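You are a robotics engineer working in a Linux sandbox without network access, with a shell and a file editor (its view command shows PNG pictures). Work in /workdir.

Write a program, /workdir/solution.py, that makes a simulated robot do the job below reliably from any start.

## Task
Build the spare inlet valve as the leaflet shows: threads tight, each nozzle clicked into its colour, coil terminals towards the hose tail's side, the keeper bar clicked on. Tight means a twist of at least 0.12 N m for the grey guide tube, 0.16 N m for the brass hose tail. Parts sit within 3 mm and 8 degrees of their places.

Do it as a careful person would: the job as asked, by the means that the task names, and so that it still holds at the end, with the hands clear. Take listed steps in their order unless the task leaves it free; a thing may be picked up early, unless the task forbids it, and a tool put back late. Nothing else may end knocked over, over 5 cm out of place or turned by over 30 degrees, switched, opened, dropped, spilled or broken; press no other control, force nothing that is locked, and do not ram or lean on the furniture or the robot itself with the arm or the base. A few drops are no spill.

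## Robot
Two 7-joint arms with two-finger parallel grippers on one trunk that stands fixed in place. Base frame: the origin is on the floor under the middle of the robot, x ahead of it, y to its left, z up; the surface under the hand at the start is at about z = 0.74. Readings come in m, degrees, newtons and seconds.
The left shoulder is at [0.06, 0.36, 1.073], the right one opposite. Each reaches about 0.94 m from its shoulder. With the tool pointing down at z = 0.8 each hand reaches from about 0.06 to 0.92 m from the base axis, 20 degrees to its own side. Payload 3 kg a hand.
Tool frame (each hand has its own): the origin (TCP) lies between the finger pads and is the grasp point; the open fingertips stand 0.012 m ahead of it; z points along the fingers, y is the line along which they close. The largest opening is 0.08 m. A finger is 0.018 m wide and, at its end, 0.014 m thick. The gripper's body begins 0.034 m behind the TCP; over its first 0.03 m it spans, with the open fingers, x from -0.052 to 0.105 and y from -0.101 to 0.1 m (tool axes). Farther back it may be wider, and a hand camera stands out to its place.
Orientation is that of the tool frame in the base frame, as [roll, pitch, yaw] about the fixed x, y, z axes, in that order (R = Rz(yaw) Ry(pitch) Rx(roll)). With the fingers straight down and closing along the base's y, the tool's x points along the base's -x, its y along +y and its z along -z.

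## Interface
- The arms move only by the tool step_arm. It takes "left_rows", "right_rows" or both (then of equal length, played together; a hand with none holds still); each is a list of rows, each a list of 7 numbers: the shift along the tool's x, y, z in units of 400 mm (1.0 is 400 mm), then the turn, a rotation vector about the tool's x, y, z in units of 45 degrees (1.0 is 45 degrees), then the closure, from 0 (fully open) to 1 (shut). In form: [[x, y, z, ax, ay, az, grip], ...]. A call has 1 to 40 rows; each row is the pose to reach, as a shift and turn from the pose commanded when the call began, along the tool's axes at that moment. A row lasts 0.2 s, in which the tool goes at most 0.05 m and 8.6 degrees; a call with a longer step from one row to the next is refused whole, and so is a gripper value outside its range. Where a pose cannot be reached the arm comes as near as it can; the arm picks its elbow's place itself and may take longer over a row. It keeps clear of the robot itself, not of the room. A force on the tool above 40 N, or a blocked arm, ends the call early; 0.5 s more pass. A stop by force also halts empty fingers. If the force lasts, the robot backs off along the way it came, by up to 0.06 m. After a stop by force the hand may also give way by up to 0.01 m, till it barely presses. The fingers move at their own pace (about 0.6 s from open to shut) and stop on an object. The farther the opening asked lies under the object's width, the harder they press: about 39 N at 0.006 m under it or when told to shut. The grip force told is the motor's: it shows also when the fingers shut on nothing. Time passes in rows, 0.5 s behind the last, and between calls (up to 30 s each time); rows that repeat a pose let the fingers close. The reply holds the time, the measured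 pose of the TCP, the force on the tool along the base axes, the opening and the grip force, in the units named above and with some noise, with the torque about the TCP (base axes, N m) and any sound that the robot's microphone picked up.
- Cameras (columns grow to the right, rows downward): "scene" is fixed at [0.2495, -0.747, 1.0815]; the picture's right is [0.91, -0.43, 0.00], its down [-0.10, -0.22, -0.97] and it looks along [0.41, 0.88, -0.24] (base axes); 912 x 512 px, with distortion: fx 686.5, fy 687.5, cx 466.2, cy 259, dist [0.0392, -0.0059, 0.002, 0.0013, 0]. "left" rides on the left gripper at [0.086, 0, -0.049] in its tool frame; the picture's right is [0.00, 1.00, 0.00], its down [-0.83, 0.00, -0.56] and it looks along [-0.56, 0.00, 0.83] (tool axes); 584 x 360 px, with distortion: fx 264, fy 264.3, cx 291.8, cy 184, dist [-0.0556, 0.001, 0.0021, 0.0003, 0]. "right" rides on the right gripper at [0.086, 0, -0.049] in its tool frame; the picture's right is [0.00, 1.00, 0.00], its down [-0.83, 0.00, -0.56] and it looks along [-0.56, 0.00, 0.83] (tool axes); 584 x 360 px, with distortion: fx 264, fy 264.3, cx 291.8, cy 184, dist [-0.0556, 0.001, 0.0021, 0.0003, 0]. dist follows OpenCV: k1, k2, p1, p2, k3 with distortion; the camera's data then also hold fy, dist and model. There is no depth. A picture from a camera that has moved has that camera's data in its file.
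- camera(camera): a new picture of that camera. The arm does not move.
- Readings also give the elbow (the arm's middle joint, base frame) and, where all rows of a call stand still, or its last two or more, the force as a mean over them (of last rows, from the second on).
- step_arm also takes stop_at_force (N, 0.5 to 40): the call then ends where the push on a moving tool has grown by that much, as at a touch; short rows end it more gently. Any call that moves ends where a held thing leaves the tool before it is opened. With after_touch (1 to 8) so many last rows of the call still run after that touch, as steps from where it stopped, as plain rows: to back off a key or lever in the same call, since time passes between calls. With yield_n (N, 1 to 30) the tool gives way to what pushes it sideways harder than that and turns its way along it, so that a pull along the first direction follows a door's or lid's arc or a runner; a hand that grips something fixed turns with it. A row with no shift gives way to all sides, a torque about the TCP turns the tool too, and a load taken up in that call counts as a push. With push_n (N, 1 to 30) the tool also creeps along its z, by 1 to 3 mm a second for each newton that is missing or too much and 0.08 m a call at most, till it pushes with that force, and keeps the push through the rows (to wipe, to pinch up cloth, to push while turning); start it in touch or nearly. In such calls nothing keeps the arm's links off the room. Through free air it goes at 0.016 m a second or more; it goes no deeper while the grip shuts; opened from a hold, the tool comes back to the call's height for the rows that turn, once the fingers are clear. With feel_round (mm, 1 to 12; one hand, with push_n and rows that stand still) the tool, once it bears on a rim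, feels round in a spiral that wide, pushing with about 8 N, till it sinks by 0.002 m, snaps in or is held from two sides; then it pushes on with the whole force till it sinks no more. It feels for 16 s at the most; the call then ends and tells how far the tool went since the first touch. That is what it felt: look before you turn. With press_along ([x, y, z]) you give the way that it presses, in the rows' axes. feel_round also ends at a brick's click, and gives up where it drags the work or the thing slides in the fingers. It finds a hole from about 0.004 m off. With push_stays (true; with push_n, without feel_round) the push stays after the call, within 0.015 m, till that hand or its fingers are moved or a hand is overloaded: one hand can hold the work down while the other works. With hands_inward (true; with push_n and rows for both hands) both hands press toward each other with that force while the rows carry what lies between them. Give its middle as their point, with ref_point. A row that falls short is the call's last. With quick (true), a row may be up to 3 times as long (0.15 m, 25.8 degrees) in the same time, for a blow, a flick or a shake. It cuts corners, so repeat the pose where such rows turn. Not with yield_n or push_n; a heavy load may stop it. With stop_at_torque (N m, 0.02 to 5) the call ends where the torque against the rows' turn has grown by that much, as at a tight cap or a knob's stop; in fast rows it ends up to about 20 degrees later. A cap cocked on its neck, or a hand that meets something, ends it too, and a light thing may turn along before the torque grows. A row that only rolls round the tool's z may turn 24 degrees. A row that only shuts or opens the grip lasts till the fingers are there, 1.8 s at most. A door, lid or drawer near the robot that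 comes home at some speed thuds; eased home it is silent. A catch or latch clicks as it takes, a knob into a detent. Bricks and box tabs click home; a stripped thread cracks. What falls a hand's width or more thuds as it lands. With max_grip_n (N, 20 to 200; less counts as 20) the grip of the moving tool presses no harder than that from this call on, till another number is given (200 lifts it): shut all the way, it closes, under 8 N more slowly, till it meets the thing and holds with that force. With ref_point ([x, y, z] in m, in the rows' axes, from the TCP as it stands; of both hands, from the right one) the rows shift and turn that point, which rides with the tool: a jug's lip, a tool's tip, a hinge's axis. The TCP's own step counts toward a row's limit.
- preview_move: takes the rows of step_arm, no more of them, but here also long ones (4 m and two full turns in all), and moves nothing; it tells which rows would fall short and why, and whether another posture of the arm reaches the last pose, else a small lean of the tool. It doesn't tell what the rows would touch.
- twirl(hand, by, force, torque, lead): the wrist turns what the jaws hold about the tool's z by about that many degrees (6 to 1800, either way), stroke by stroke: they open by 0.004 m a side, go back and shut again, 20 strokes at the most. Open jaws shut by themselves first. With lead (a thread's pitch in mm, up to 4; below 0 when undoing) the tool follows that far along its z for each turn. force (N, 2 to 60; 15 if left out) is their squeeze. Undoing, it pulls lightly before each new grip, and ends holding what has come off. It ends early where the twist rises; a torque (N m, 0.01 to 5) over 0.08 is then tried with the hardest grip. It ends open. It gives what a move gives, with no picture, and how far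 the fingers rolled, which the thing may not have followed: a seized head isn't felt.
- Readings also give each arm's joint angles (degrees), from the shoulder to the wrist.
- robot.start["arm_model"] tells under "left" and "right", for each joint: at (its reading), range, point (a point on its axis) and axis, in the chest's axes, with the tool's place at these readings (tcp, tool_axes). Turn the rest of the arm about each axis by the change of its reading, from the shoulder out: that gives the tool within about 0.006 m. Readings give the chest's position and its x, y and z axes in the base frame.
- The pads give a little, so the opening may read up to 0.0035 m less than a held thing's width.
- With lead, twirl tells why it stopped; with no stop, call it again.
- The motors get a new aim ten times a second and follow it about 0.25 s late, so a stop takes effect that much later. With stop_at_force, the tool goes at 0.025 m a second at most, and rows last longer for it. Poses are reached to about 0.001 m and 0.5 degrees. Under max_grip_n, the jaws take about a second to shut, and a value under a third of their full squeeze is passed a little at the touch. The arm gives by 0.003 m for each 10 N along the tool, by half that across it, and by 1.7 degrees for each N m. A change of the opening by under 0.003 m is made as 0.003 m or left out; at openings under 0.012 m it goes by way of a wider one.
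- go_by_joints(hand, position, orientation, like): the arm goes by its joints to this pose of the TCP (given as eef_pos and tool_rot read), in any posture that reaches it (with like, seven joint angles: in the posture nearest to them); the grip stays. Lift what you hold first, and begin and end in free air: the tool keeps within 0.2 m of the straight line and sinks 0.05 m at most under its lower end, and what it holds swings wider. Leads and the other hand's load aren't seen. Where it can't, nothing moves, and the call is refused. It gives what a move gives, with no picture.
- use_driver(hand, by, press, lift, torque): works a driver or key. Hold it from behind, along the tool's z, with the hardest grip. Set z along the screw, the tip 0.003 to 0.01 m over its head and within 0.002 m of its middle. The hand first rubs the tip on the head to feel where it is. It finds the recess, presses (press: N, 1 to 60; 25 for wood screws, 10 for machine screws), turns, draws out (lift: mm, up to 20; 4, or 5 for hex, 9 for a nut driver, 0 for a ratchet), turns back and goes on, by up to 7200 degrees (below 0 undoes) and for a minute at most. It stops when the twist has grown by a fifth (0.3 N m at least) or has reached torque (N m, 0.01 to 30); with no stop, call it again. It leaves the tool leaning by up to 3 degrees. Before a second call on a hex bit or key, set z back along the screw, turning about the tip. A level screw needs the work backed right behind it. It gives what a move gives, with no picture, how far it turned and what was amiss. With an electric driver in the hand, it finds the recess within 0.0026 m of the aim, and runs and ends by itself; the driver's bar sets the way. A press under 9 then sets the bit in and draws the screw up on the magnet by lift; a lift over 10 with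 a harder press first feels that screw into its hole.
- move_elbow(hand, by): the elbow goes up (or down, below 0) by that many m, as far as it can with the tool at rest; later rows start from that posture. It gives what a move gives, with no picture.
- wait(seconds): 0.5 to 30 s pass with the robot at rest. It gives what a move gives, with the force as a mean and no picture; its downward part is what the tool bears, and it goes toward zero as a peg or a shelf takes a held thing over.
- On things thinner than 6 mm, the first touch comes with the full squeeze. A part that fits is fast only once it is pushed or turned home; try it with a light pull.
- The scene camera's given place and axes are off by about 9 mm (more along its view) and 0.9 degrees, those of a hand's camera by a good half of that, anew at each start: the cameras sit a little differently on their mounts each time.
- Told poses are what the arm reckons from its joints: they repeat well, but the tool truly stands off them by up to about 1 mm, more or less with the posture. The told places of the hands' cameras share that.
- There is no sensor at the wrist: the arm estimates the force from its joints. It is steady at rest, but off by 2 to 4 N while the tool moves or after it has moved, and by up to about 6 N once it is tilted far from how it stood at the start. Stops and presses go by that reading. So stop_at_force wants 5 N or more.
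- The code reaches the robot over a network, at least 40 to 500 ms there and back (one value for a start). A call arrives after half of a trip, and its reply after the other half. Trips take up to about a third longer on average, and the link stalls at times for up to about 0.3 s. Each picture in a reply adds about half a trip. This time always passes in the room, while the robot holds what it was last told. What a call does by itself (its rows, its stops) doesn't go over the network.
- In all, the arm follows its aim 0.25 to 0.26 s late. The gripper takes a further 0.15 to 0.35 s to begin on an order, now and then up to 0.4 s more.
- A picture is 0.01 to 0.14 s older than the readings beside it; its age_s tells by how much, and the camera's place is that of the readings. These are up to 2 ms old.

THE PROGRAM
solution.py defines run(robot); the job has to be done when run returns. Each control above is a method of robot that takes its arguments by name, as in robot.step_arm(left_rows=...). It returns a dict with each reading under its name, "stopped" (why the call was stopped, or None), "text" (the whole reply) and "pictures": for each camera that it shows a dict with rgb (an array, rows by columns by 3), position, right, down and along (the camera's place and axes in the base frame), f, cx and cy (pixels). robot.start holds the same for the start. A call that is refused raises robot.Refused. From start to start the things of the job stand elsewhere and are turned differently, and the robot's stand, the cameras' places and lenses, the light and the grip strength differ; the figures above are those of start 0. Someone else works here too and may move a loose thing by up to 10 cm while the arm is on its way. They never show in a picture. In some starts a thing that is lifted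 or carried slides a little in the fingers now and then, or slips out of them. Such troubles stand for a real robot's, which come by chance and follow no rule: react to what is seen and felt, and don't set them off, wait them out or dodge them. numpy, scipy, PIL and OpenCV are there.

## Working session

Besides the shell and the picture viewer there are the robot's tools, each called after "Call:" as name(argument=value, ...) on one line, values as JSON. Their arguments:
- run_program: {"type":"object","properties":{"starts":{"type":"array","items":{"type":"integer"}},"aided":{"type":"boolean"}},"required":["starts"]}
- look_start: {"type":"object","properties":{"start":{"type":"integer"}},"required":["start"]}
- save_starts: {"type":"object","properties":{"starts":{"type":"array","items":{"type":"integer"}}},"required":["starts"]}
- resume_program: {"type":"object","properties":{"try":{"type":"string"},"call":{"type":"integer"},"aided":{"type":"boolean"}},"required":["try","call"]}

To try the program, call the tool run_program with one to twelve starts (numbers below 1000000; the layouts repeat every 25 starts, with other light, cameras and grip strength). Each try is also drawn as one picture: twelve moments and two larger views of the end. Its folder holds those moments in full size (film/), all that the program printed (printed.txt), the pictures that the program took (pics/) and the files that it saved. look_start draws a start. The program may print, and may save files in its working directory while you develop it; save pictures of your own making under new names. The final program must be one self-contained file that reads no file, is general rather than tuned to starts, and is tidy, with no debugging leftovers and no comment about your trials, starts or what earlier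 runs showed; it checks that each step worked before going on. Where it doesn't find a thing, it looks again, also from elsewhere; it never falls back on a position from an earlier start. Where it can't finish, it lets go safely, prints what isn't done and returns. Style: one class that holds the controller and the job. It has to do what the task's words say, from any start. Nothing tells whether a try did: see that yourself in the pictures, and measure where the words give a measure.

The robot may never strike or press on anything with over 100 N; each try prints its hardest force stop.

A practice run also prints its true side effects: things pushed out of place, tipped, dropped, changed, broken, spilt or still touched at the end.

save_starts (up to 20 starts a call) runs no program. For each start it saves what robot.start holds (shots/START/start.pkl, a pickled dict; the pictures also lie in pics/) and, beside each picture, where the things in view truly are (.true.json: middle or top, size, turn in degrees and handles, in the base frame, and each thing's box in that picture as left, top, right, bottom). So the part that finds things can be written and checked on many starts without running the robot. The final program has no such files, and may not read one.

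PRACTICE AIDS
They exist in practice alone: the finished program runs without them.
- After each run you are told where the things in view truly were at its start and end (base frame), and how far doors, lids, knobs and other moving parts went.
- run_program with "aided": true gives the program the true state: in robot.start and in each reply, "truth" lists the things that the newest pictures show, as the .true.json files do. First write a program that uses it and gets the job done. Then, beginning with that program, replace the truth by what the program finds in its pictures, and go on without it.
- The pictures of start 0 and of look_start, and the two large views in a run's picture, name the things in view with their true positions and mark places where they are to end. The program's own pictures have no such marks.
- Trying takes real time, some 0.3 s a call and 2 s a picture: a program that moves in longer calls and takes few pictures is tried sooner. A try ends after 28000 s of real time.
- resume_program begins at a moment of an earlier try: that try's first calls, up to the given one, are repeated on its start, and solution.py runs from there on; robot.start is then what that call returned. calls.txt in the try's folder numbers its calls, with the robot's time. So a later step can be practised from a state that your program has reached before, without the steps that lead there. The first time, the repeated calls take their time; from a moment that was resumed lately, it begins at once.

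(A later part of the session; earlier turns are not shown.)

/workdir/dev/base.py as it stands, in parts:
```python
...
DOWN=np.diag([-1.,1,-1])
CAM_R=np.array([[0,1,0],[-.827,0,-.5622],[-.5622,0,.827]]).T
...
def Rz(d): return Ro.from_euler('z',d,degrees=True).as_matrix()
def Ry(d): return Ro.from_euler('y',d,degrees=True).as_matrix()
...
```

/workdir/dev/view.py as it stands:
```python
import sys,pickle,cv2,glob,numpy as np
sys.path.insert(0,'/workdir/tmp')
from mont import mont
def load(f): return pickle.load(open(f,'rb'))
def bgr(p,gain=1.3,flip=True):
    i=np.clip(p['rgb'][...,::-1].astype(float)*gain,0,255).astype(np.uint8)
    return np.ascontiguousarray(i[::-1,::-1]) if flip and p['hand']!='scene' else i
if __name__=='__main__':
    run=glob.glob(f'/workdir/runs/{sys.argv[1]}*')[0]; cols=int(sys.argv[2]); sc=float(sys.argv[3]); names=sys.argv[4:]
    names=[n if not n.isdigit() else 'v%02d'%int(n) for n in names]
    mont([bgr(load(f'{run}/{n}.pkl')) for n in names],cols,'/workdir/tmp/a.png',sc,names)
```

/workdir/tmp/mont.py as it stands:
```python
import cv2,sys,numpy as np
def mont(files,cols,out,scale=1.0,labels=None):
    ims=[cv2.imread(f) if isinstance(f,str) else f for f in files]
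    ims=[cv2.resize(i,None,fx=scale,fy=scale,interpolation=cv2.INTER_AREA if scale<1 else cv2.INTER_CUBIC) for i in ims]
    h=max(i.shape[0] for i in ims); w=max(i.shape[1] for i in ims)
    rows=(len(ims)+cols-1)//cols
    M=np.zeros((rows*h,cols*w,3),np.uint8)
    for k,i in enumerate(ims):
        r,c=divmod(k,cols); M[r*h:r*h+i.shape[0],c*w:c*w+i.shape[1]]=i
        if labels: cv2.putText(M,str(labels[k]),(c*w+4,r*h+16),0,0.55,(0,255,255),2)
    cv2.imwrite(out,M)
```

Call:
run_program(starts=[2])

```text
start 2: the program ran to its end; ended at 33 s after 26 calls; force stops 0; side effects: none; picture: runs/005_start2/film.png
truly, at the start (base frame, m): diaphragm plunger middle [0.789, -0.084, 0.747], turned 134.0 degrees; blue solenoid coil middle [0.505, -0.223, 0.766], turned -55.0 degrees; diaphragm plunger middle [0.494, 0.13, 0.764], turned 148.0 degrees; blue solenoid coil middle [0.602, -0.232, 0.766], turned 6.0 degrees; diaphragm plunger middle [0.507, -0.113, 0.764], turned -85.0 degrees; blue solenoid coil middle [0.686, -0.187, 0.766], turned -123.0 degrees; diaphragm plunger middle [0.683, 0.257, 0.764], turned 70.0 degrees; blue solenoid coil middle [0.462, -0.052, 0.754], turned 92.0 degrees; orange inlet strainer middle [0.498, 0.017, 0.765], turned -114.0 degrees; grey guide tube middle [0.763, 0.08, 0.757], turned 50.0 degrees; red flow nozzle middle [0.775, -0.302, 0.747], turned -6.0 degrees; grey guide tube middle [0.598, 0.195, 0.779], turned -90.0 degrees; yellow flow nozzle middle [0.634, -0.366, 0.747], turned -62.0 degrees; grey guide tube middle [0.658, 0.195, 0.779], turned -90.0 degrees; green flow nozzle middle [0.678, -0.348, 0.758], turned 87.0 degrees; grey guide tube middle [0.806, 0.231, 0.753], turned 100.0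 degrees
truly, at the end (base frame, m): diaphragm plunger middle [0.789, -0.084, 0.747], turned 134.0 degrees; diaphragm plunger middle [0.494, 0.13, 0.764], turned 148.0 degrees; diaphragm plunger middle [0.507, -0.113, 0.764], turned -85.0 degrees; diaphragm plunger middle [0.683, 0.257, 0.764], turned 70.0 degrees; blue solenoid coil middle [0.462, -0.052, 0.754], turned 92.0 degrees; orange inlet strainer middle [0.498, 0.017, 0.765], turned -114.0 degrees; grey guide tube middle [0.763, 0.08, 0.757], turned 50.0 degrees; red flow nozzle middle [0.775, -0.302, 0.747], turned -6.0 degrees; grey guide tube middle [0.598, 0.195, 0.779], turned -90.0 degrees; grey guide tube middle [0.658, 0.195, 0.779], turned -90.0 degrees; grey guide tube middle [0.806, 0.231, 0.753], turned 100.0 degrees; blue flow nozzle middle [0.724, -0.376, 0.75], turned -77.0 degrees; brass hose tail middle [0.526, 0.239, 0.771], turned -18.0 degrees; black keeper bar middle [0.543, -0.04, 0.763], turned -90.0 degrees; inlet valve body middle [0.667, -0.04, 0.769], turned -90.0 degrees; inlet valve work board middle [0.628, -0.04, 0.751], turned -90.0 degrees
   []
go t 3.9 left [0.5495, 0.0997, 0.9802] [180.0, 0.0, -180.0] F [-2.0, -0.8, -0.4] T [-0.01, -0.36, 0.31] w 0.08 0.1 q [22.8, 7.3, 5.3, 123.6, -0.9, 49.1, 28.7]   []
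go t 7.2 left [0.5499, 0.1002, 0.9795] [179.8, 40.0, 90.0] F [-1.3, 0.2, -1.2] T [-0.08, -0.03, 0.3] w 0.08 0.1 q [11.0, 5.3, 9.8, 131.1, 57.8, 44.0, -112.7]   []
go t 10.7 right [0.5508, 0.0286, 1.0255] [-179.8, 55.2, -90.0] F [2.1, 0.7, -0.1] T [0.04, 0.08, 0.04] w 0.08 0.0 q [10.5, 10.5, 21.0, 121.9, 75.3, 43.1, -116.4]   []
go t 12.9 left [0.5505, 0.0999, 0.9801] [-84.1, 90.0, -174.4] F [-0.9, 1.0, -2.2] T [-0.18, 0.1, 0.17] w 0.08 0.0 q [-1.5, 19.6, 8.6, 129.8, 94.0, 84.3, -149.4]   []
go t 14.1 right [0.55, 0.0399, 1.0247] [-179.8, 55.2, -90.0] F [2.2, -0.1, 1.0] T [0.05, 0.13, 0.07] w 0.08 0.0 q [11.3, 11.5, 21.6, 121.0, 75.5, 41.9, -115.9]   []
grip t 15.5 left [0.5504, 0.0996, 0.9803] [-100.4, 90.0, 169.2] F [-0.8, 1.1, -2.4] T [-0.17, 0.1, 0.18] w 0.0155 0.1 q [-1.5, 19.6, 8.6, 129.8, 94.0, 84.3, -149.4]   []
grip t 17.2 left [0.5504, 0.0995, 0.9803] [-100.5, 90.0, 169.2] F [-0.8, 1.0, -2.3] T [-0.17, 0.1, 0.18] w 0.0796 0.0 q [-1.5, 19.5, 8.6, 129.8, 94.0, 84.3, -149.4]   []
go t 18.5 right [0.5503, -0.0098, 1.0254] [179.4, 54.7, -90.2] F [1.9, -0.7, -0.4] T [0.27, 0.25, -0.07] w 0.08 0.0 q [7.9, 7.7, 19.1, 125.0, 73.6, 47.3, -117.4]   []
go t 20.9 left [0.5502, 0.0998, 0.9801] [-179.8, 39.6, 130.3] F [-1.9, -0.7, -0.7] T [-0.22, -0.21, 0.3] w 0.0796 0.0 q [14.7, 2.6, 18.1, 137.6, 80.6, 10.5, -94.1]   []
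go t 22.1 right [0.5499, 0.0189, 1.0248] [-179.8, 55.2, -90.1] F [0.8, 0.1, 0.1] T [0.14, 0.13, -0.15] w 0.08 0.0 q [9.8, 9.7, 20.7, 123.0, 75.5, 44.0, -117.1]   []
go t 23.7 right [0.5496, -0.0902, 1.0264] [-179.6, 55.2, -89.6] F [2.0, 0.4, 0.8] T [0.01, 0.42, 0.04] w 0.08 0.0 q [2.5, 2.7, 14.7, 130.4, 71.6, 55.0, -122.2]   []
go t 26.2 left [0.5496, 0.101, 0.9801] [179.9, 0.4, -179.8] F [1.0, 0.3, 1.0] T [-0.2, 0.05, 0.22] w 0.0796 0.0 q [18.9, 7.2, 9.2, 123.9, -1.9, 48.8, 29.4]   []
go t 27.5 right [0.5508, -0.0905, 1.0757] [179.6, 54.6, -90.2] F [2.8, -0.1, -2.1] T [0.2, 0.21, 0.0] w 0.08 0.1 q [2.2, -1.7, 14.2, 128.6, 67.7, 58.3, -115.1]   []
go t 30.7 left [0.5499, 0.0999, 0.9799] [179.8, -0.2, -89.7] F [-0.6, -0.9, -0.7] T [-0.08, -0.23, 0.27] w 0.0796 0.1 q [24.0, 7.4, 4.0, 123.5, -0.3, 49.2, 118.5]   []
go t 33.0 left [0.55, 0.1001, 0.9803] [179.9, -0.1, -50.2] F [-0.7, 0.1, -1.2] T [-0.12, -0.25, 0.21] w 0.0796 0.0 q [104.1, 58.1, -90.9, 118.6, 61.1, 76.1, 118.6]   []
```

```bash
cd /workdir; python3 - <<'E'
import sys; sys.path.insert(0,'dev')
from view import *
ims=[]
for n in [1,2,3,6]:
    i=bgr(load(f'runs/005_start2/v{n:02d}.pkl'),1.0)
    i=(255*(i/255.)**.6).astype(np.uint8)
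    ims.append(i[176-75:176+55,292-120:292+120])
for n,f in [(4,'005'),(33,'004')]:
    i=bgr(load(f'runs/{f}_start2/v{n:02d}.pkl'),1.0)
    i=(255*(i/255.)**.6).astype(np.uint8)
    ims.append(i[0:130,292-120:292+120] if n==4 else i[0:130,40:280])
mont(ims,2,'tmp/a.png',3.5)
mont([bgr(load(f'runs/005_start2/v{n:02d}.pkl'),1.0) for n in [7,8,9,10]],2,'tmp/b.png',1.3)
E
```

```text
(no output)
```

View /workdir/tmp/a.png

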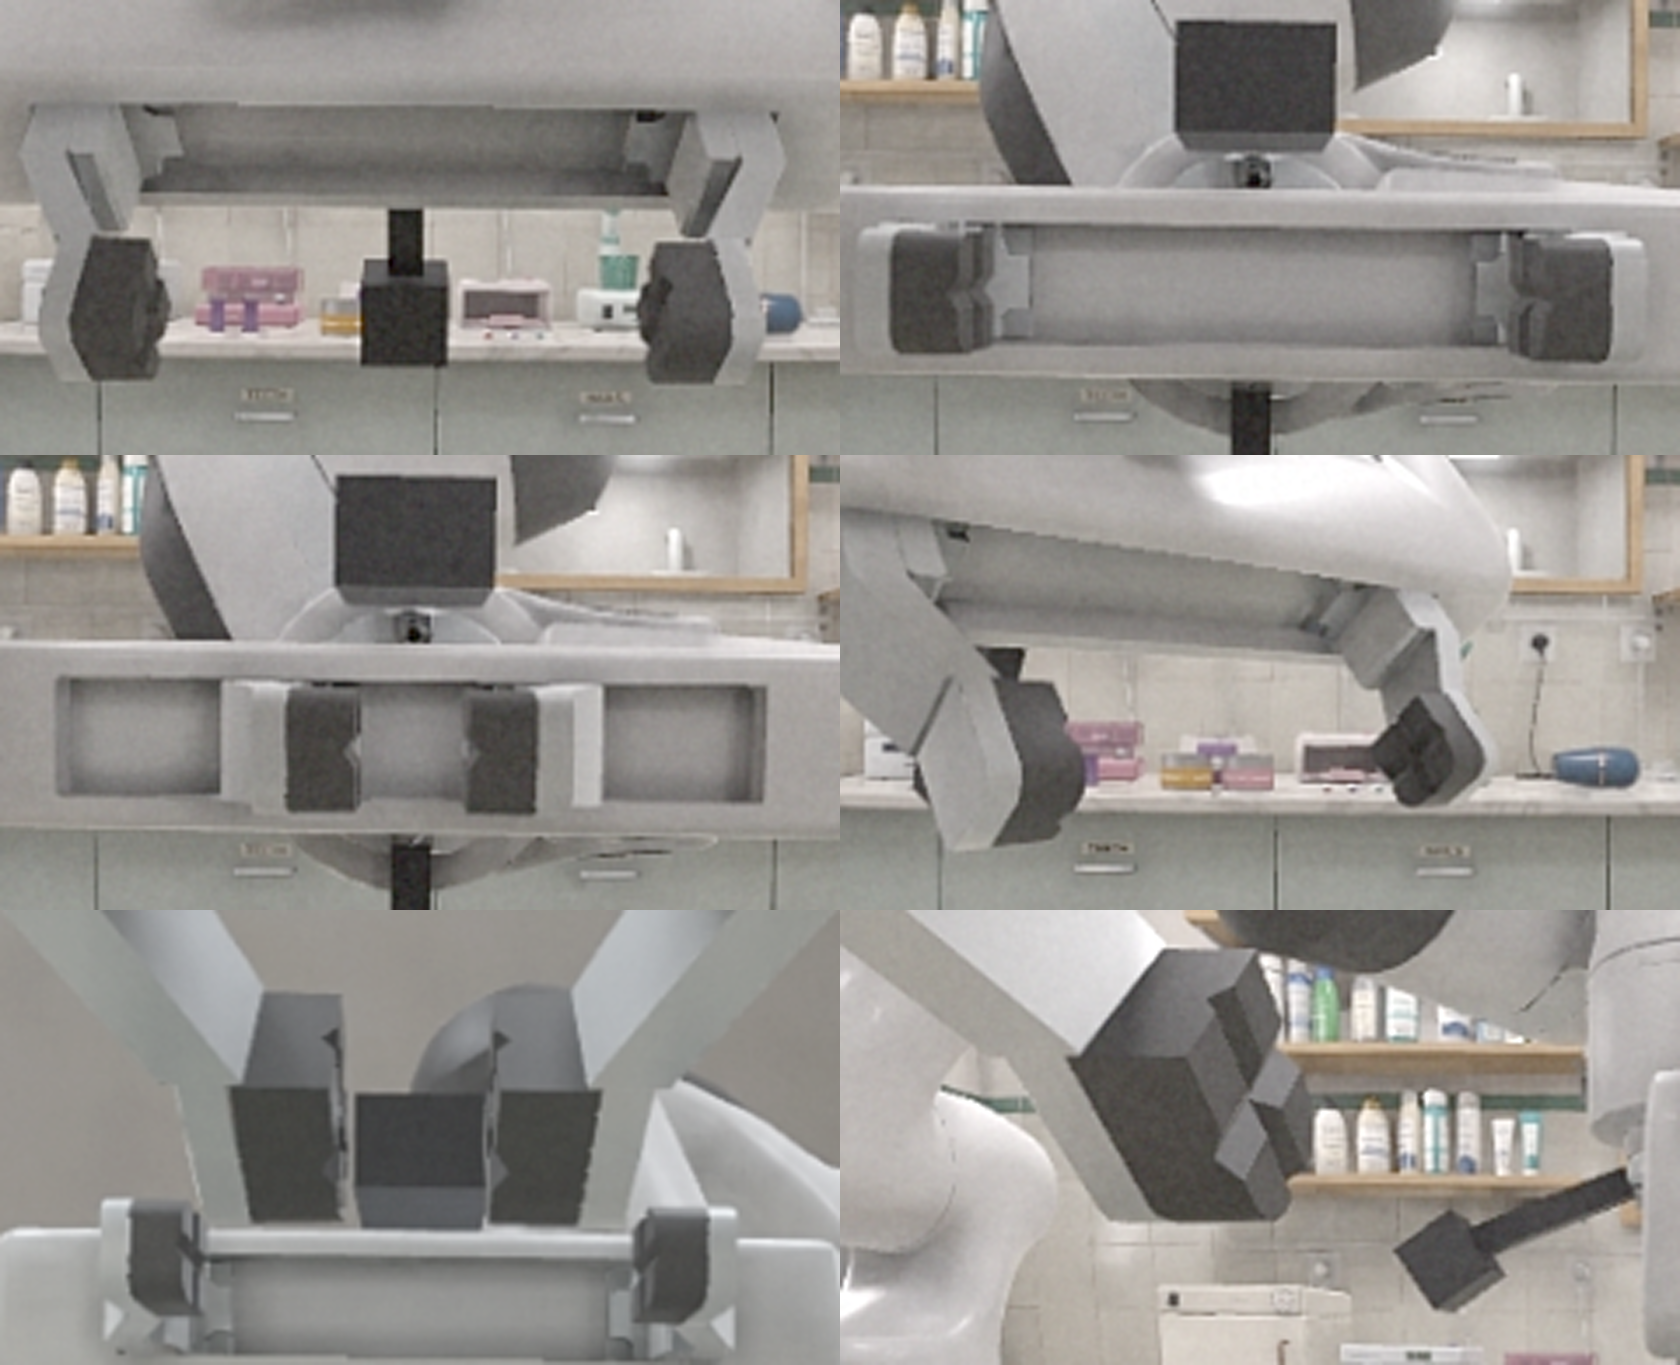

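View /workdir/tmp/b.png

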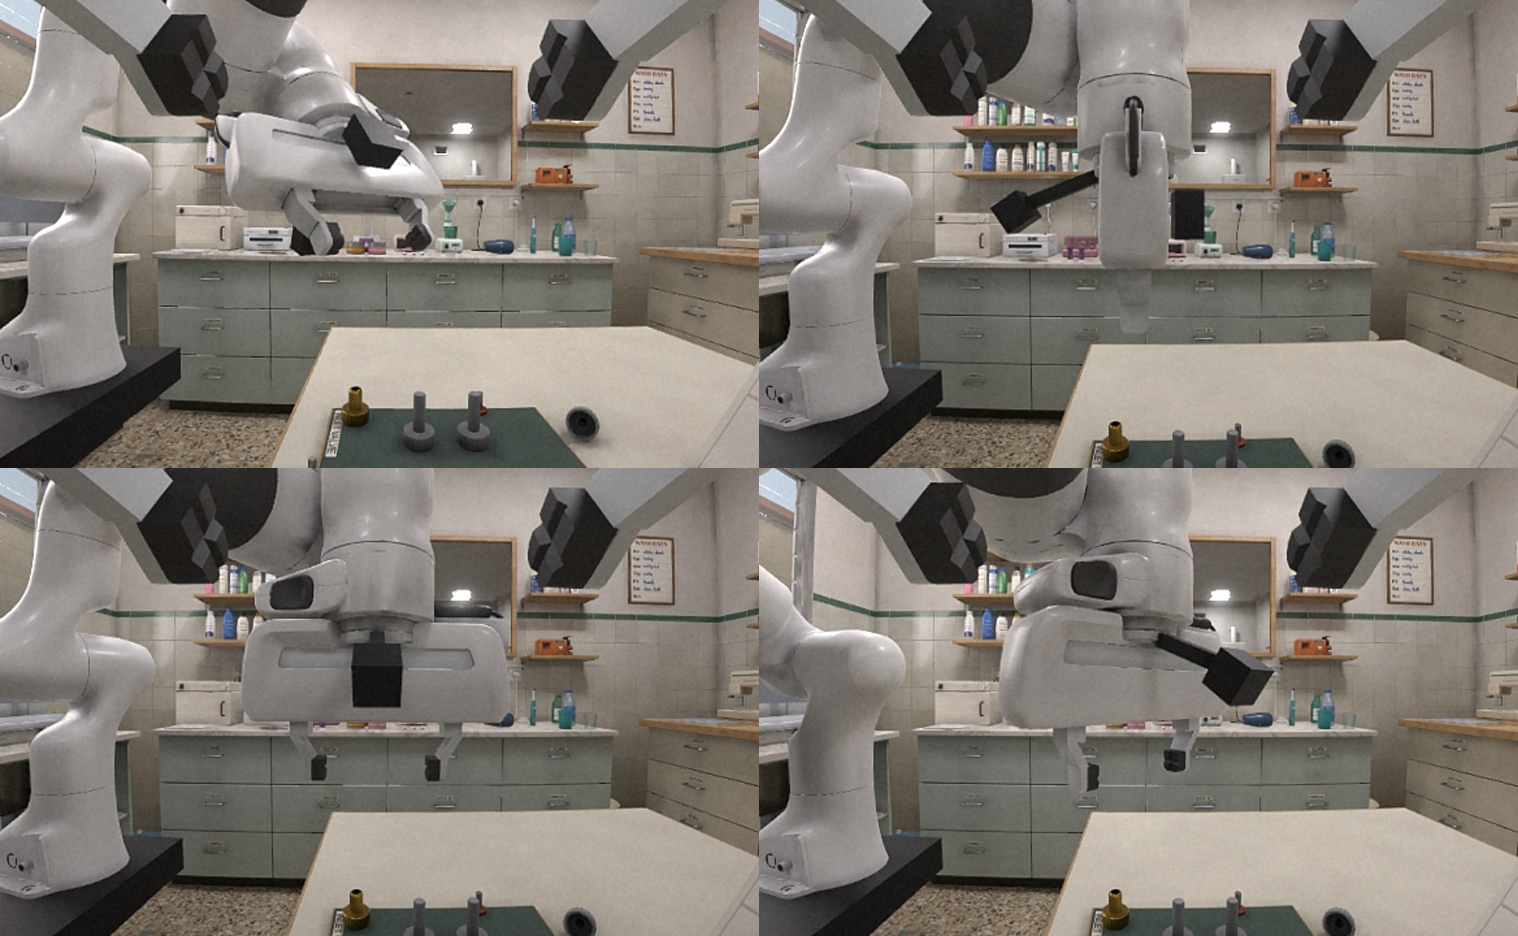

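```bash
cd /workdir
cat > dev/ba.py <<'E'
import sys; sys.path.insert(0,'/workdir/dev')
from base import *
from view import load
from scipy.optimize import least_squares
def project(v,X):
    P=(np.asarray(X)-v['cp'])@v['cR']
    x,y=P[...,0]/P[...,2],P[...,1]/P[...,2]; k1,k2,p1,p2,_=v['dist']; r=np.minimum(x*x+y*y,4); g=1+k1*r+k2*r*r
    return np.stack([v['f']*(x*g+2*p1*x*y+p2*(r+2*x*x))+v['cx'],v['fy']*(y*g+p1*(r+2*y*y)+2*p2*x*y)+v['cy']],-1)
def rays(v,uv):
    K=np.array([[v['f'],0,v['cx']],[0,v['fy'],v['cy']],[0,0,1]])
    n=cv2.undistortPointsIter(np.asarray(uv,float).reshape(-1,1,2),K,v['dist'],None,None,(3,30,1e-9)).reshape(-1,2)
    d=np.c_[n,np.ones(len(n))]@v['cR'].T
    return d/np.linalg.norm(d,axis=1,keepdims=True)
def setcal(v,c):
    R=np.array([v['right'],v['down'],v['along']]).T
    v['cR']=R@Ro.from_rotvec(c[3:6]).as_matrix(); v['cp']=v['position']+R@c[:3]
def calibrate(V,verbose=True):
    sift=cv2.SIFT_create(contrastThreshold=.015,enable_precise_upscale=True)
    for v in V:
        setcal(v,np.zeros(6))
        g=cv2.cvtColor(v['rgb'],cv2.COLOR_RGB2GRAY); m=np.full(g.shape,255,np.uint8); m[255:,:230]=0; m[255:,360:]=0
        v['kp'],v['de']=sift.detectAndCompute(g,m); v['pt']=np.array([k.pt for k in v['kp']])
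    M=[]
    bf=cv2.BFMatcher()
    for i in range(len(V)):
        for j in range(i):
            mm=[a for a,b in bf.knnMatch(V[i]['de'],V[j]['de'],k=2) if a.distance<.7*b.distance]
            if len(mm)>5 and np.linalg.norm(V[i]['cp']-V[j]['cp'])>.02: M.append((i,j,V[i]['pt'][[m.queryIdx for m in mm]],V[j]['pt'][[m.trainIdx for m in mm]]))
    def res(c):
        for v in V: setcal(v,c)
        out=[]
        for i,j,a,b in M:
            ra,rb=rays(V[i],a),rays(V[j],b); t=V[j]['cp']-V[i]['cp']
            na=np.cross(t,ra); nb=np.cross(t,rb)
            out.append(264*(na*rb).sum(1)/np.sqrt((na**2).sum(1)+(nb**2).sum(1)))
        return np.concatenate(out)
    c=np.zeros(6)
    for s in (4,1,.3):
        c=least_squares(res,c,loss='cauchy',f_scale=s,x_scale=.01).x
    r=res(c)
    if verbose: print('cal',(c[:3]*1e3).round(2),np.degrees(c[3:]).round(3),len(r),np.median(abs(r)))
    return c
if __name__=='__main__':
    V=[load(f'/workdir/runs/004_start2/v{n:02d}.pkl') for n in range(1,35) if n!=6]
    for v in V[:23:2]:
        R=np.array([v['right'],v['down'],v['along']]).T
        print((v['R'].T@(v['position']-v['tcp'])*1e3).round(2),Ro.from_matrix(CAM_R.T@v['R'].T@R).as_rotvec(degrees=True).round(2),v['age_s'],np.percentile(v['rgb'].reshape(-1,3),[50,97],axis=0).ravel())
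    L=[v for v in V if v['hand']=='left']; R=[v for v in V if v['hand']=='right']
    calibrate(L[::2]);calibrate(L[1::2]); cl=calibrate(L); cr=calibrate(R)
    pickle.dump({'left':cl,'right':cr},open('/workdir/dev/cal2.pkl','wb'))
    seen={}
    for v in V:
        for t in v['truth'] or []: seen[t['name']]=t
    print(seen)
E
python3 dev/ba.py; grep -c . runs/004_start2/printed.txt; cat runs/004_start2/pics/003_left.json; ls runs/004_start2/pics | head
```

```text
[ 85.03   0.23 -49.51] [0.06 0.05 0.02] 0.051 [109. 105.  95. 196. 194. 186.]
[ 84.9    0.33 -49.  ] [0.07 0.   0.06] 0.025 [ 69.  81.  78. 202. 201. 192.]
[ 86.1    1.3  -48.95] [-0.01 -0.11 -0.02] 0.02 [ 81.  87.  83. 191. 190. 181.]
[ 85.85  -0.96 -49.05] [-0.04  0.05  0.1 ] 0.03 [ 79.  90.  85. 210. 209. 199.]
[ 84.69   0.31 -48.77] [ 0.04 -0.04  0.06] 0.049 [ 65.  76.  73. 189. 188. 179.]
[ 84.61   0.35 -49.22] [0.12 0.03 0.07] 0.051 [ 67.  76.  73. 169. 168. 161.]
[ 84.64   0.29 -49.42] [ 0.09  0.01 -0.  ] 0.04 [109.  98.  90. 176. 175. 167.]
[ 84.87   0.43 -48.66] [0.02 0.07 0.03] 0.041 [ 98.  87.  81. 204. 204. 195.]
[ 85.     0.35 -48.43] [0.03 0.02 0.07] 0.022 [137. 132. 122. 211. 210. 201.]
[ 84.88  -0.11 -48.52] [0.11 0.07 0.05] 0.027 [112. 109. 100. 228. 226. 216.]
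[ 85.34   0.36 -49.28] [0.15 0.01 0.09] 0.044 [ 91.  89.  83. 190. 189. 180.]
[ 8.487e+01 -5.000e-02 -4.910e+01] [-0.02  0.    0.01] 0.046 [176. 176. 170. 211. 210. 202.]
cal [-0.85  0.02 -4.85] [ 0.037  0.085 -0.625] 731 24.50658837201051
cal [-1.67  0.29 -5.28] [ 0.178  0.251 -0.709] 818 33.091211865420604
cal [-1.19 -0.07 -4.74] [ 0.128  0.16  -0.642] 4046 9.838361930694958
cal [  2.29  15.86 -13.59] [ 1.725 -1.256  0.142] 331 62.947739884905126
{}
37
{"position": [0.5679, 0.0001, 1.0765], "right": [-0.0012, 1.0, -0.0023], "down": [0.9875, 0.0016, 0.1572], "along": [0.1572, -0.0021, -0.9875], "f": 264.0, "cx": 291.8, "cy": 184.0, "fy": 264.3, "dist": [-0.0556, 0.001, 0.0021, 0.0003, 0], "model": "radial", "age_s": 0.051}000_left.json
000_left.png
000_right.json
000_right.png
000_scene.json
000_scene.png
003_left.json
003_left.png
005_left.json
005_left.png
```

```bash
cd /workdir; python3 - <<'E'
import sys; sys.path.insert(0,'dev')
from ba import *
V=[load(f'/workdir/runs/004_start2/v{n:02d}.pkl') for n in range(1,35) if n!=6]
L=[v for v in V if v['hand']=='left']
c=calibrate(L)
# triangulate dark dots by hand-free blob detection
def dots(v):
    g=cv2.GaussianBlur(cv2.cvtColor(v['rgb'],cv2.COLOR_RGB2GRAY).astype(float),(0,0),.7)
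    return g
for v in L: setcal(v,c)
from view import *
ims=[]
for v in [L[1],L[4],L[6],L[9]]:
    im=cv2.resize(v['rgb'][...,::-1],None,fx=3,fy=3,interpolation=cv2.INTER_CUBIC)
    t=np.linspace(0,6.2832,24,endpoint=False)
    def circ(c,r,col=(0,0,255)):
        for p in project(v,np.c_[c[0]+r*np.cos(t),c[1]+r*np.sin(t),c[2]+0*t]): cv2.circle(im,tuple(int(round(x*3+1)) for x in p),1,col,-1)
    for y in (-.075,-.025,.025,.075):
        circ([.657,-.04+y,.779],.0135); circ([.657-.035,-.04+y,.787],.006); circ([.543,-.04+y,.767],.0065)
    circ([.697,-.04,.787],.013)
    ims.append(im[150:900,300:1500])
mont(ims,2,'tmp/a.png',.8)
E
```

```text
cal [-1.19 -0.07 -4.74] [ 0.128  0.16  -0.642] 4046 9.838361930694958
```

View /workdir/tmp/a.png

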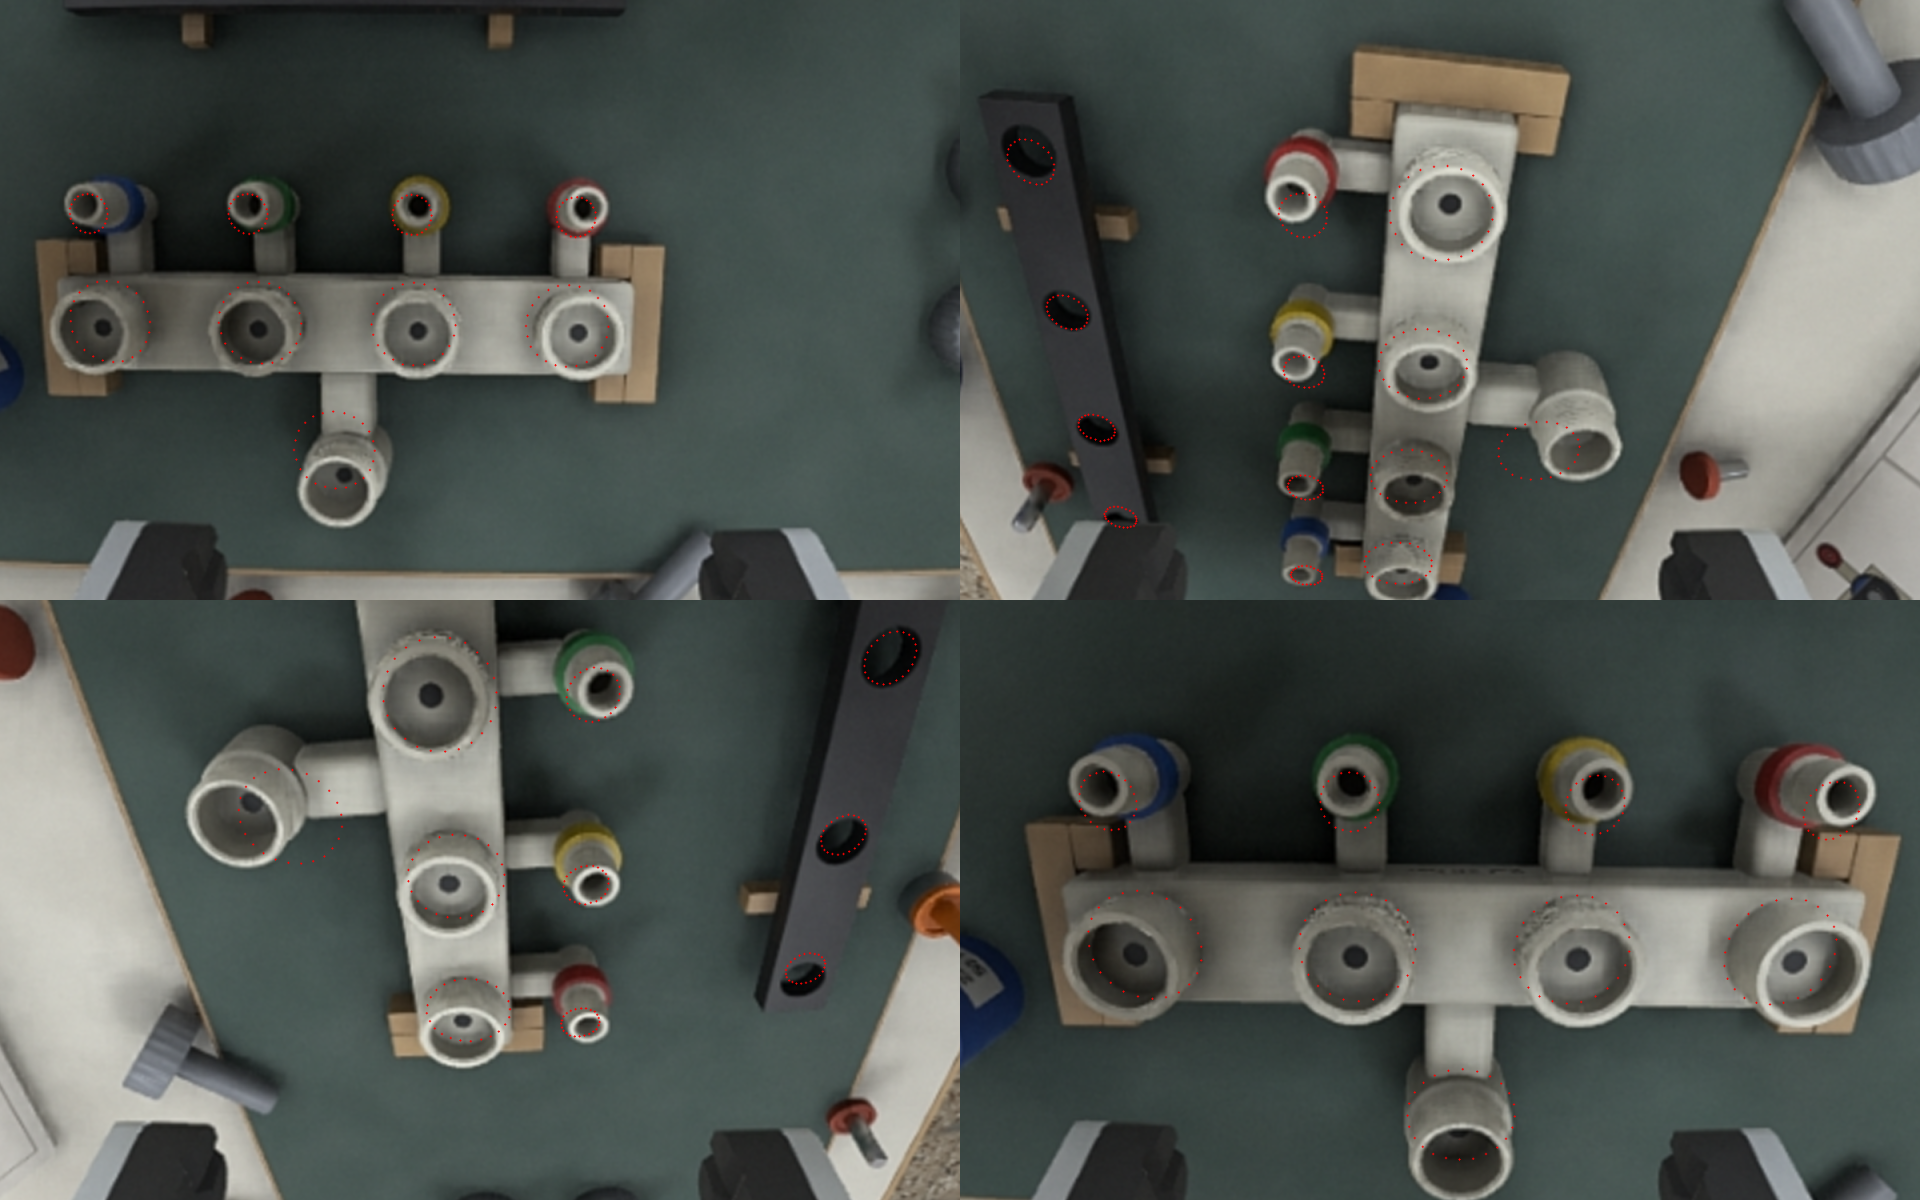

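```bash
cd /workdir; cat > dev/meas.py <<'E'
import sys; sys.path.insert(0,'/workdir/dev')
from ba import *
from scipy.ndimage import map_coordinates
from mont import mont
# primitives in mm: ('c',r,z0,z1,x,y,bore,floor)  ('b',x0,x1,y0,y1,z0,z1)
def cyl(r,z0,z1,x=0,y=0,bore=0,floor=None): return ('c',r,z0,z1,x,y,bore,z0-1 if floor is None else floor)
def box(*a): return ('b',)+a
def samples(shape,c,n=36):
    X=[];T=[];N=[]
    a=np.linspace(0,2*np.pi,n,endpoint=False); ring=np.c_[np.cos(a),np.sin(a),0*a]; tan=np.c_[-np.sin(a),np.cos(a),0*a]; s=np.linspace(.15,.85,8)[:,None]
    for p in shape:
        if p[0]=='c':
            _,r,z0,z1,x,y,b,fl=p
            for rr,z,sg in [(r,z0,1),(r,z1,1)]+([(b,z1,-1)] if b else [])+([(b,z0,-1)] if b and fl<z0 else []):
                X.append(rr*ring+[x,y,z]);T.append(tan);N.append(sg*ring)
            d=np.hypot(c[0]-x,c[1]-y); a0=np.arctan2(c[1]-y,c[0]-x); da=np.arccos(min(r/d,1))
            for t in (a0+da,a0-da):
                o=np.array([np.cos(t),np.sin(t),0])
                X.append(r*o+[x,y,z0]+s*[0,0,z1-z0]);T.append(np.tile([0,0,1.],(8,1)));N.append(np.tile(o,(8,1)))
        else:
            lo=np.array(p[1::2],float);hi=np.array(p[2::2],float)
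            for k in range(3):
                i,j=(k+1)%3,(k+2)%3
                for u in (0,1):
                    for w in (0,1):
                        q=lo.copy();q[i]=(lo,hi)[u][i];q[j]=(lo,hi)[w][j];o=np.zeros(3);o[i]=2*u-1;o[j]=2*w-1
                        X.append(q+s*np.eye(3)[k]*(hi-lo)[k]);T.append(np.tile(np.eye(3)[k],(8,1)));N.append(np.tile(o,(8,1)))
    return np.concatenate(X),np.concatenate(T),np.concatenate(N)
def blocked(shape,c,X,e=.15,far=1):
    D=X-c; out=np.zeros(len(X),bool)
    def slab(k,lo,hi):
        a=(lo-c[k])/(D[:,k]+1e-12);b=(hi-c[k])/(D[:,k]+1e-12);return np.minimum(a,b),np.maximum(a,b)
    def tube(r,x,y):
        o=c[:2]-[x,y];A=(D[:,:2]**2).sum(1)+1e-12;B=D[:,:2]@o;Q=B*B-A*(o@o-r*r);q=np.sqrt(np.maximum(Q,0));return (-B-q)/A,(-B+q)/A
    for p in shape:
        if p[0]=='c':
            _,r,z0,z1,x,y,b,fl=p
            t0,t1=tube(r-e,x,y);s0,s1=slab(2,z0-.01,z1-min(e,(z1-z0)/2));t0=np.maximum(np.maximum(t0,s0),0);t1=np.minimum(np.minimum(t1,s1),far)
            hit=t1>t0+1e-5
            if b:
                u0,u1=tube(b+e,x,y);s0,s1=slab(2,fl-e,z1+1);hit&=~((np.maximum(u0,s0)<=t0)&(np.minimum(u1,s1)>=t1))
        else:
            I=[slab(k,p[1+2*k]+e,p[2+2*k]-e) for k in range(3)]
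            hit=np.minimum(np.min([i[1] for i in I],0),far)>np.maximum(np.max([i[0] for i in I],0),0)
        out|=hit
    return out
def edges(v,u,n,reach,minstr=4):
    img=v.setdefault('img',cv2.GaussianBlur(v['rgb'].astype(np.float32),(0,0),.5))
    s=np.arange(-reach-1,reach+1.01,.25); t=n[:,::-1]*[1,-1]
    prof=0
    for k in (-.7,0,.7):
        P=(u[:,None]+s[None,:,None]*n[:,None]+k*t[:,None]).astype(np.float32)
        prof=prof+cv2.remap(img,P[...,0],P[...,1],cv2.INTER_CUBIC)/3
    g=np.linalg.norm(prof[:,4:]-prof[:,:-4],axis=2); s=s[2:-2]
    pk=(g[:,1:-1]>=g[:,:-2])&(g[:,1:-1]>g[:,2:])
    sc=pk*g[:,1:-1]*np.exp(-.5*(s[1:-1]/(reach*.8))**2); k=sc.argmax(1)+1; i=np.arange(len(u))
    a,b,c=g[i,k-1],g[i,k],g[i,k+1]
    off=s[k]+.125*(a-c)/np.minimum(a-2*b+c,-1e-6)
    return off,np.where(sc.max(1)>0,np.clip((b-minstr)/12,0,1),0)
def fit(build,P,free,V,reaches=(4,3,2,2,1.5,1.5),cal=None,sil=False,show=None,calfree=True,zoom=3,skip=None):
    "build(P,v)->[(shape,R,p)] ; P dict of parameters"
    P=dict(P); names=list(free); cal=dict(cal)
    def geo(P,v,c,dv=np.zeros(3)):
        setcal(v,c); v['cp']=v['cp']+dv*1e-3; U=[];TT=[];NN=[];XX=[]
        for shape,R,p in build(P,v):
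            X,T,N=samples(shape,(v['cp']*1e3-p)@R); XX.append(X@R.T+p);TT.append(T@R.T);NN.append(N@R.T)
        return np.concatenate(XX),np.concatenate(TT),np.concatenate(NN)
    dv=np.zeros((len(V),3)); nf=len(names)
    for it,reach in enumerate(reaches):
        H=np.zeros((nf+12+3*len(V),)*2);gr=np.zeros(len(H));allr=[];ims=[]
        for vi,v in enumerate(V):
            c=cal[v['hand']]; X,T,N=geo(P,v,c,dv[vi]); u=project(v,X*1e-3); t=project(v,(X+.1*T)*1e-3)-u
            n=t[:,::-1]*[1,-1]; n/=np.linalg.norm(n,axis=1,keepdims=True)+1e-12
            ok=(u>6).all(1)&(u<[578,354]).all(1)&((X*1e-3-v['cp'])@v['cR'][:,2]>.03)
            if not skip: ok&=~((u[:,1]>262)&(abs(abs(u[:,0]-292)-165)<72))
            else: ok&=skip(X,v)
            for shape,R,p in build(P,v): ok&=~blocked(shape,(v['cp']*1e3-p)@R,(X-p)@R)
            if sil:
                side=np.cross(X-v['cp']*1e3,T); side/=np.linalg.norm(side,axis=1,keepdims=True)+1e-12
                fr=[np.any([blocked(shape,(v['cp']*1e3-p)@R,(X+sg*.5*side-p)@R,far=9) for shape,R,p in build(P,v)],0) for sg in(1,-1)]
                ok&=fr[0]^fr[1]
            if ok.sum()<5: continue
            off,w=edges(v,u[ok],n[ok],reach); w=w/(1+(off/(.25*reach))**2); allr.append(off[w>.01])
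            J=np.zeros((ok.sum(),len(H))); du=lambda X2:((project(v,X2[ok]*1e-3)-u[ok])*n[ok]).sum(1)
            for k,nm in enumerate(names):
                Q=dict(P);Q[nm]+=.01;J[:,k]=du(geo(Q,v,c,dv[vi])[0])/.01
            o=nf+6*(v['hand']=='right')
            if calfree:
                for k in range(6): J[:,o+k]=du(geo(P,v,c+np.eye(6)[k]*1e-5,dv[vi])[0])/.01
            for k in range(3): J[:,nf+12+3*vi+k]=du(geo(P,v,c,dv[vi]+np.eye(3)[k]*.01)[0])/.01
            H+=J.T@(J*w[:,None]);gr+=J.T@(w*off)
            if show is not None and it==len(reaches)-1:
                im=cv2.resize((255*(v['rgb'][...,::-1]/255.)**.75).astype(np.uint8),None,fx=zoom,fy=zoom,interpolation=cv2.INTER_CUBIC); q=(u[ok]*zoom+(zoom-1)/2).round().astype(int)
                for a in q: im[a[1]:a[1]+2,a[0]:a[0]+2]=(255,0,255)
                a=np.maximum(q.min(0)-20,0);b=q.max(0)+20; ims.append(im[a[1]:b[1],a[0]:b[0]])
        lam=np.r_[np.full(nf,.3),np.full(12,.01),np.full(3*len(V),20)]; gr[nf+12:]-=20*dv.ravel()
        d=np.linalg.solve(H+np.diag(lam),gr)
        for k,nm in enumerate(names): P[nm]+=d[k]
        cal['left']=cal['left']+d[nf:nf+6]*1e-3; cal['right']=cal['right']+d[nf+6:nf+12]*1e-3; dv+=d[nf+12:].reshape(-1,3)
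    print({k:round(float(P[k]),2) for k in names},'mad',np.median(abs(np.concatenate(allr))).round(3))
    if show is not None: show+=ims
    return P,cal,dv
def views(ns,run='004_start2'): return [load(f'/workdir/runs/{run}/v{n:02d}.pkl') for n in ns]
E
cat > dev/m_body.py <<'E'
from meas import *
cal=pickle.load(open('/workdir/dev/cal2.pkl','rb')); cal['right']=np.zeros(6)
def build(P,v):
    s=[box(-P['bx'],P['bx'],-P['by'],P['by'],P['b0'],P['bz'])]
    for k in (-1.5,-.5,.5,1.5):
        y=k*P['pitch']
        s+=[cyl(P['sr'],P['bz'],P['sz'],0,y,P['sb'],P['sf']),cyl(P['dr'],P['sf'],P['sf']+.3,0,y)]
        s+=[cyl(P['pr'],P['c1'],P['pz'],P['px'],y,P['pb'],P['c1']),cyl(P['cr'],P['c0'],P['c1'],P['px'],y),cyl(P['lr'],0,P['c0'],P['px'],y)]
    s+=[cyl(P['ir'],P['i1'],P['iz'],P['ix'],0,P['ib'],P['if']),cyl(P['ir2'],0,P['i1'],P['ix'],0,P['ib'],P['if']),cyl(P['dr'],P['if'],P['if']+.3,P['ix'],0)]
    o=[(s,Rz(P['yaw']),np.array([P['x'],P['y'],751]))]
    return o
P=dict(x=657,y=-40,yaw=0,bx=14,by=90,b0=0,bz=20,pitch=50,sr=14,sz=32,sb=11,sf=22,dr=2.5,pr=6.3,pz=33,px=-35,pb=3.8,c0=18,c1=24,cr=8.5,lr=7,ir=13,i1=24,iz=36,ix=48,ib=10.5,ir2=14);P['if']=20
V=views([2,3,4,5,7,8,9,10,11,12,13]); ims=[]
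free=[k for k in P if k not in('b0',)]
P,cal,dv=fit(build,P,['x','y','yaw','sz','ix','px','pz','iz','sf','if'],V,(6,5,4,3),cal,calfree=False)
P,cal,dv=fit(build,P,free,V,(3,3,2,2,2,1.5,1.5,1.5),cal,show=ims)
print(cal['left'][:3]*1e3,np.degrees(cal['left'][3:]),dv.round(2))
pickle.dump(cal,open('/workdir/dev/cal2b.pkl','wb'))
mont([ims[i] for i in (1,6,7,8)],2,'/workdir/tmp/a.png',.75)
E
cd dev; time python3 m_body.py
```

```text
{'x': 657.02, 'y': -39.73, 'yaw': -0.02, 'sz': 33.85, 'ix': 49.09, 'px': -36.6, 'pz': 34.74, 'iz': 37.63, 'sf': 22.82, 'if': 21.08} mad 1.239
{'x': 657.08, 'y': -39.77, 'yaw': -0.04, 'bx': 13.64, 'by': 90.89, 'bz': 19.66, 'pitch': 50.56, 'sr': 13.86, 'sz': 34.53, 'sb': 10.92, 'sf': 22.85, 'dr': 2.13, 'pr': 6.02, 'pz': 35.16, 'px': -37.42, 'pb': 4.23, 'c0': 19.12, 'c1': 23.28, 'cr': 8.36, 'lr': 6.87, 'ir': 12.86, 'i1': 21.58, 'iz': 37.0, 'ix': 51.14, 'ib': 10.3, 'ir2': 13.91, 'if': 17.76} mad 0.693
[-1.37716947  0.37158067 -5.4119726 ] [ 0.29750938  0.23889615 -0.62358417] [[-0.02  0.11  0.  ]
 [-0.19  0.09 -0.2 ]
 [-0.17  0.08  0.1 ]
 [ 0.14 -0.17  0.08]
 [ 0.13  0.08 -0.1 ]
 [ 0.06 -0.02  0.11]
 [-0.01 -0.02 -0.06]
 [-0.05 -0.02 -0.01]
 [ 0.06 -0.18 -0.01]
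 [ 0.09  0.02  0.04]
 [-0.02  0.04 -0.01]]
real	0m6.603s
user	0m12.787s
sys	0m0.128s
```

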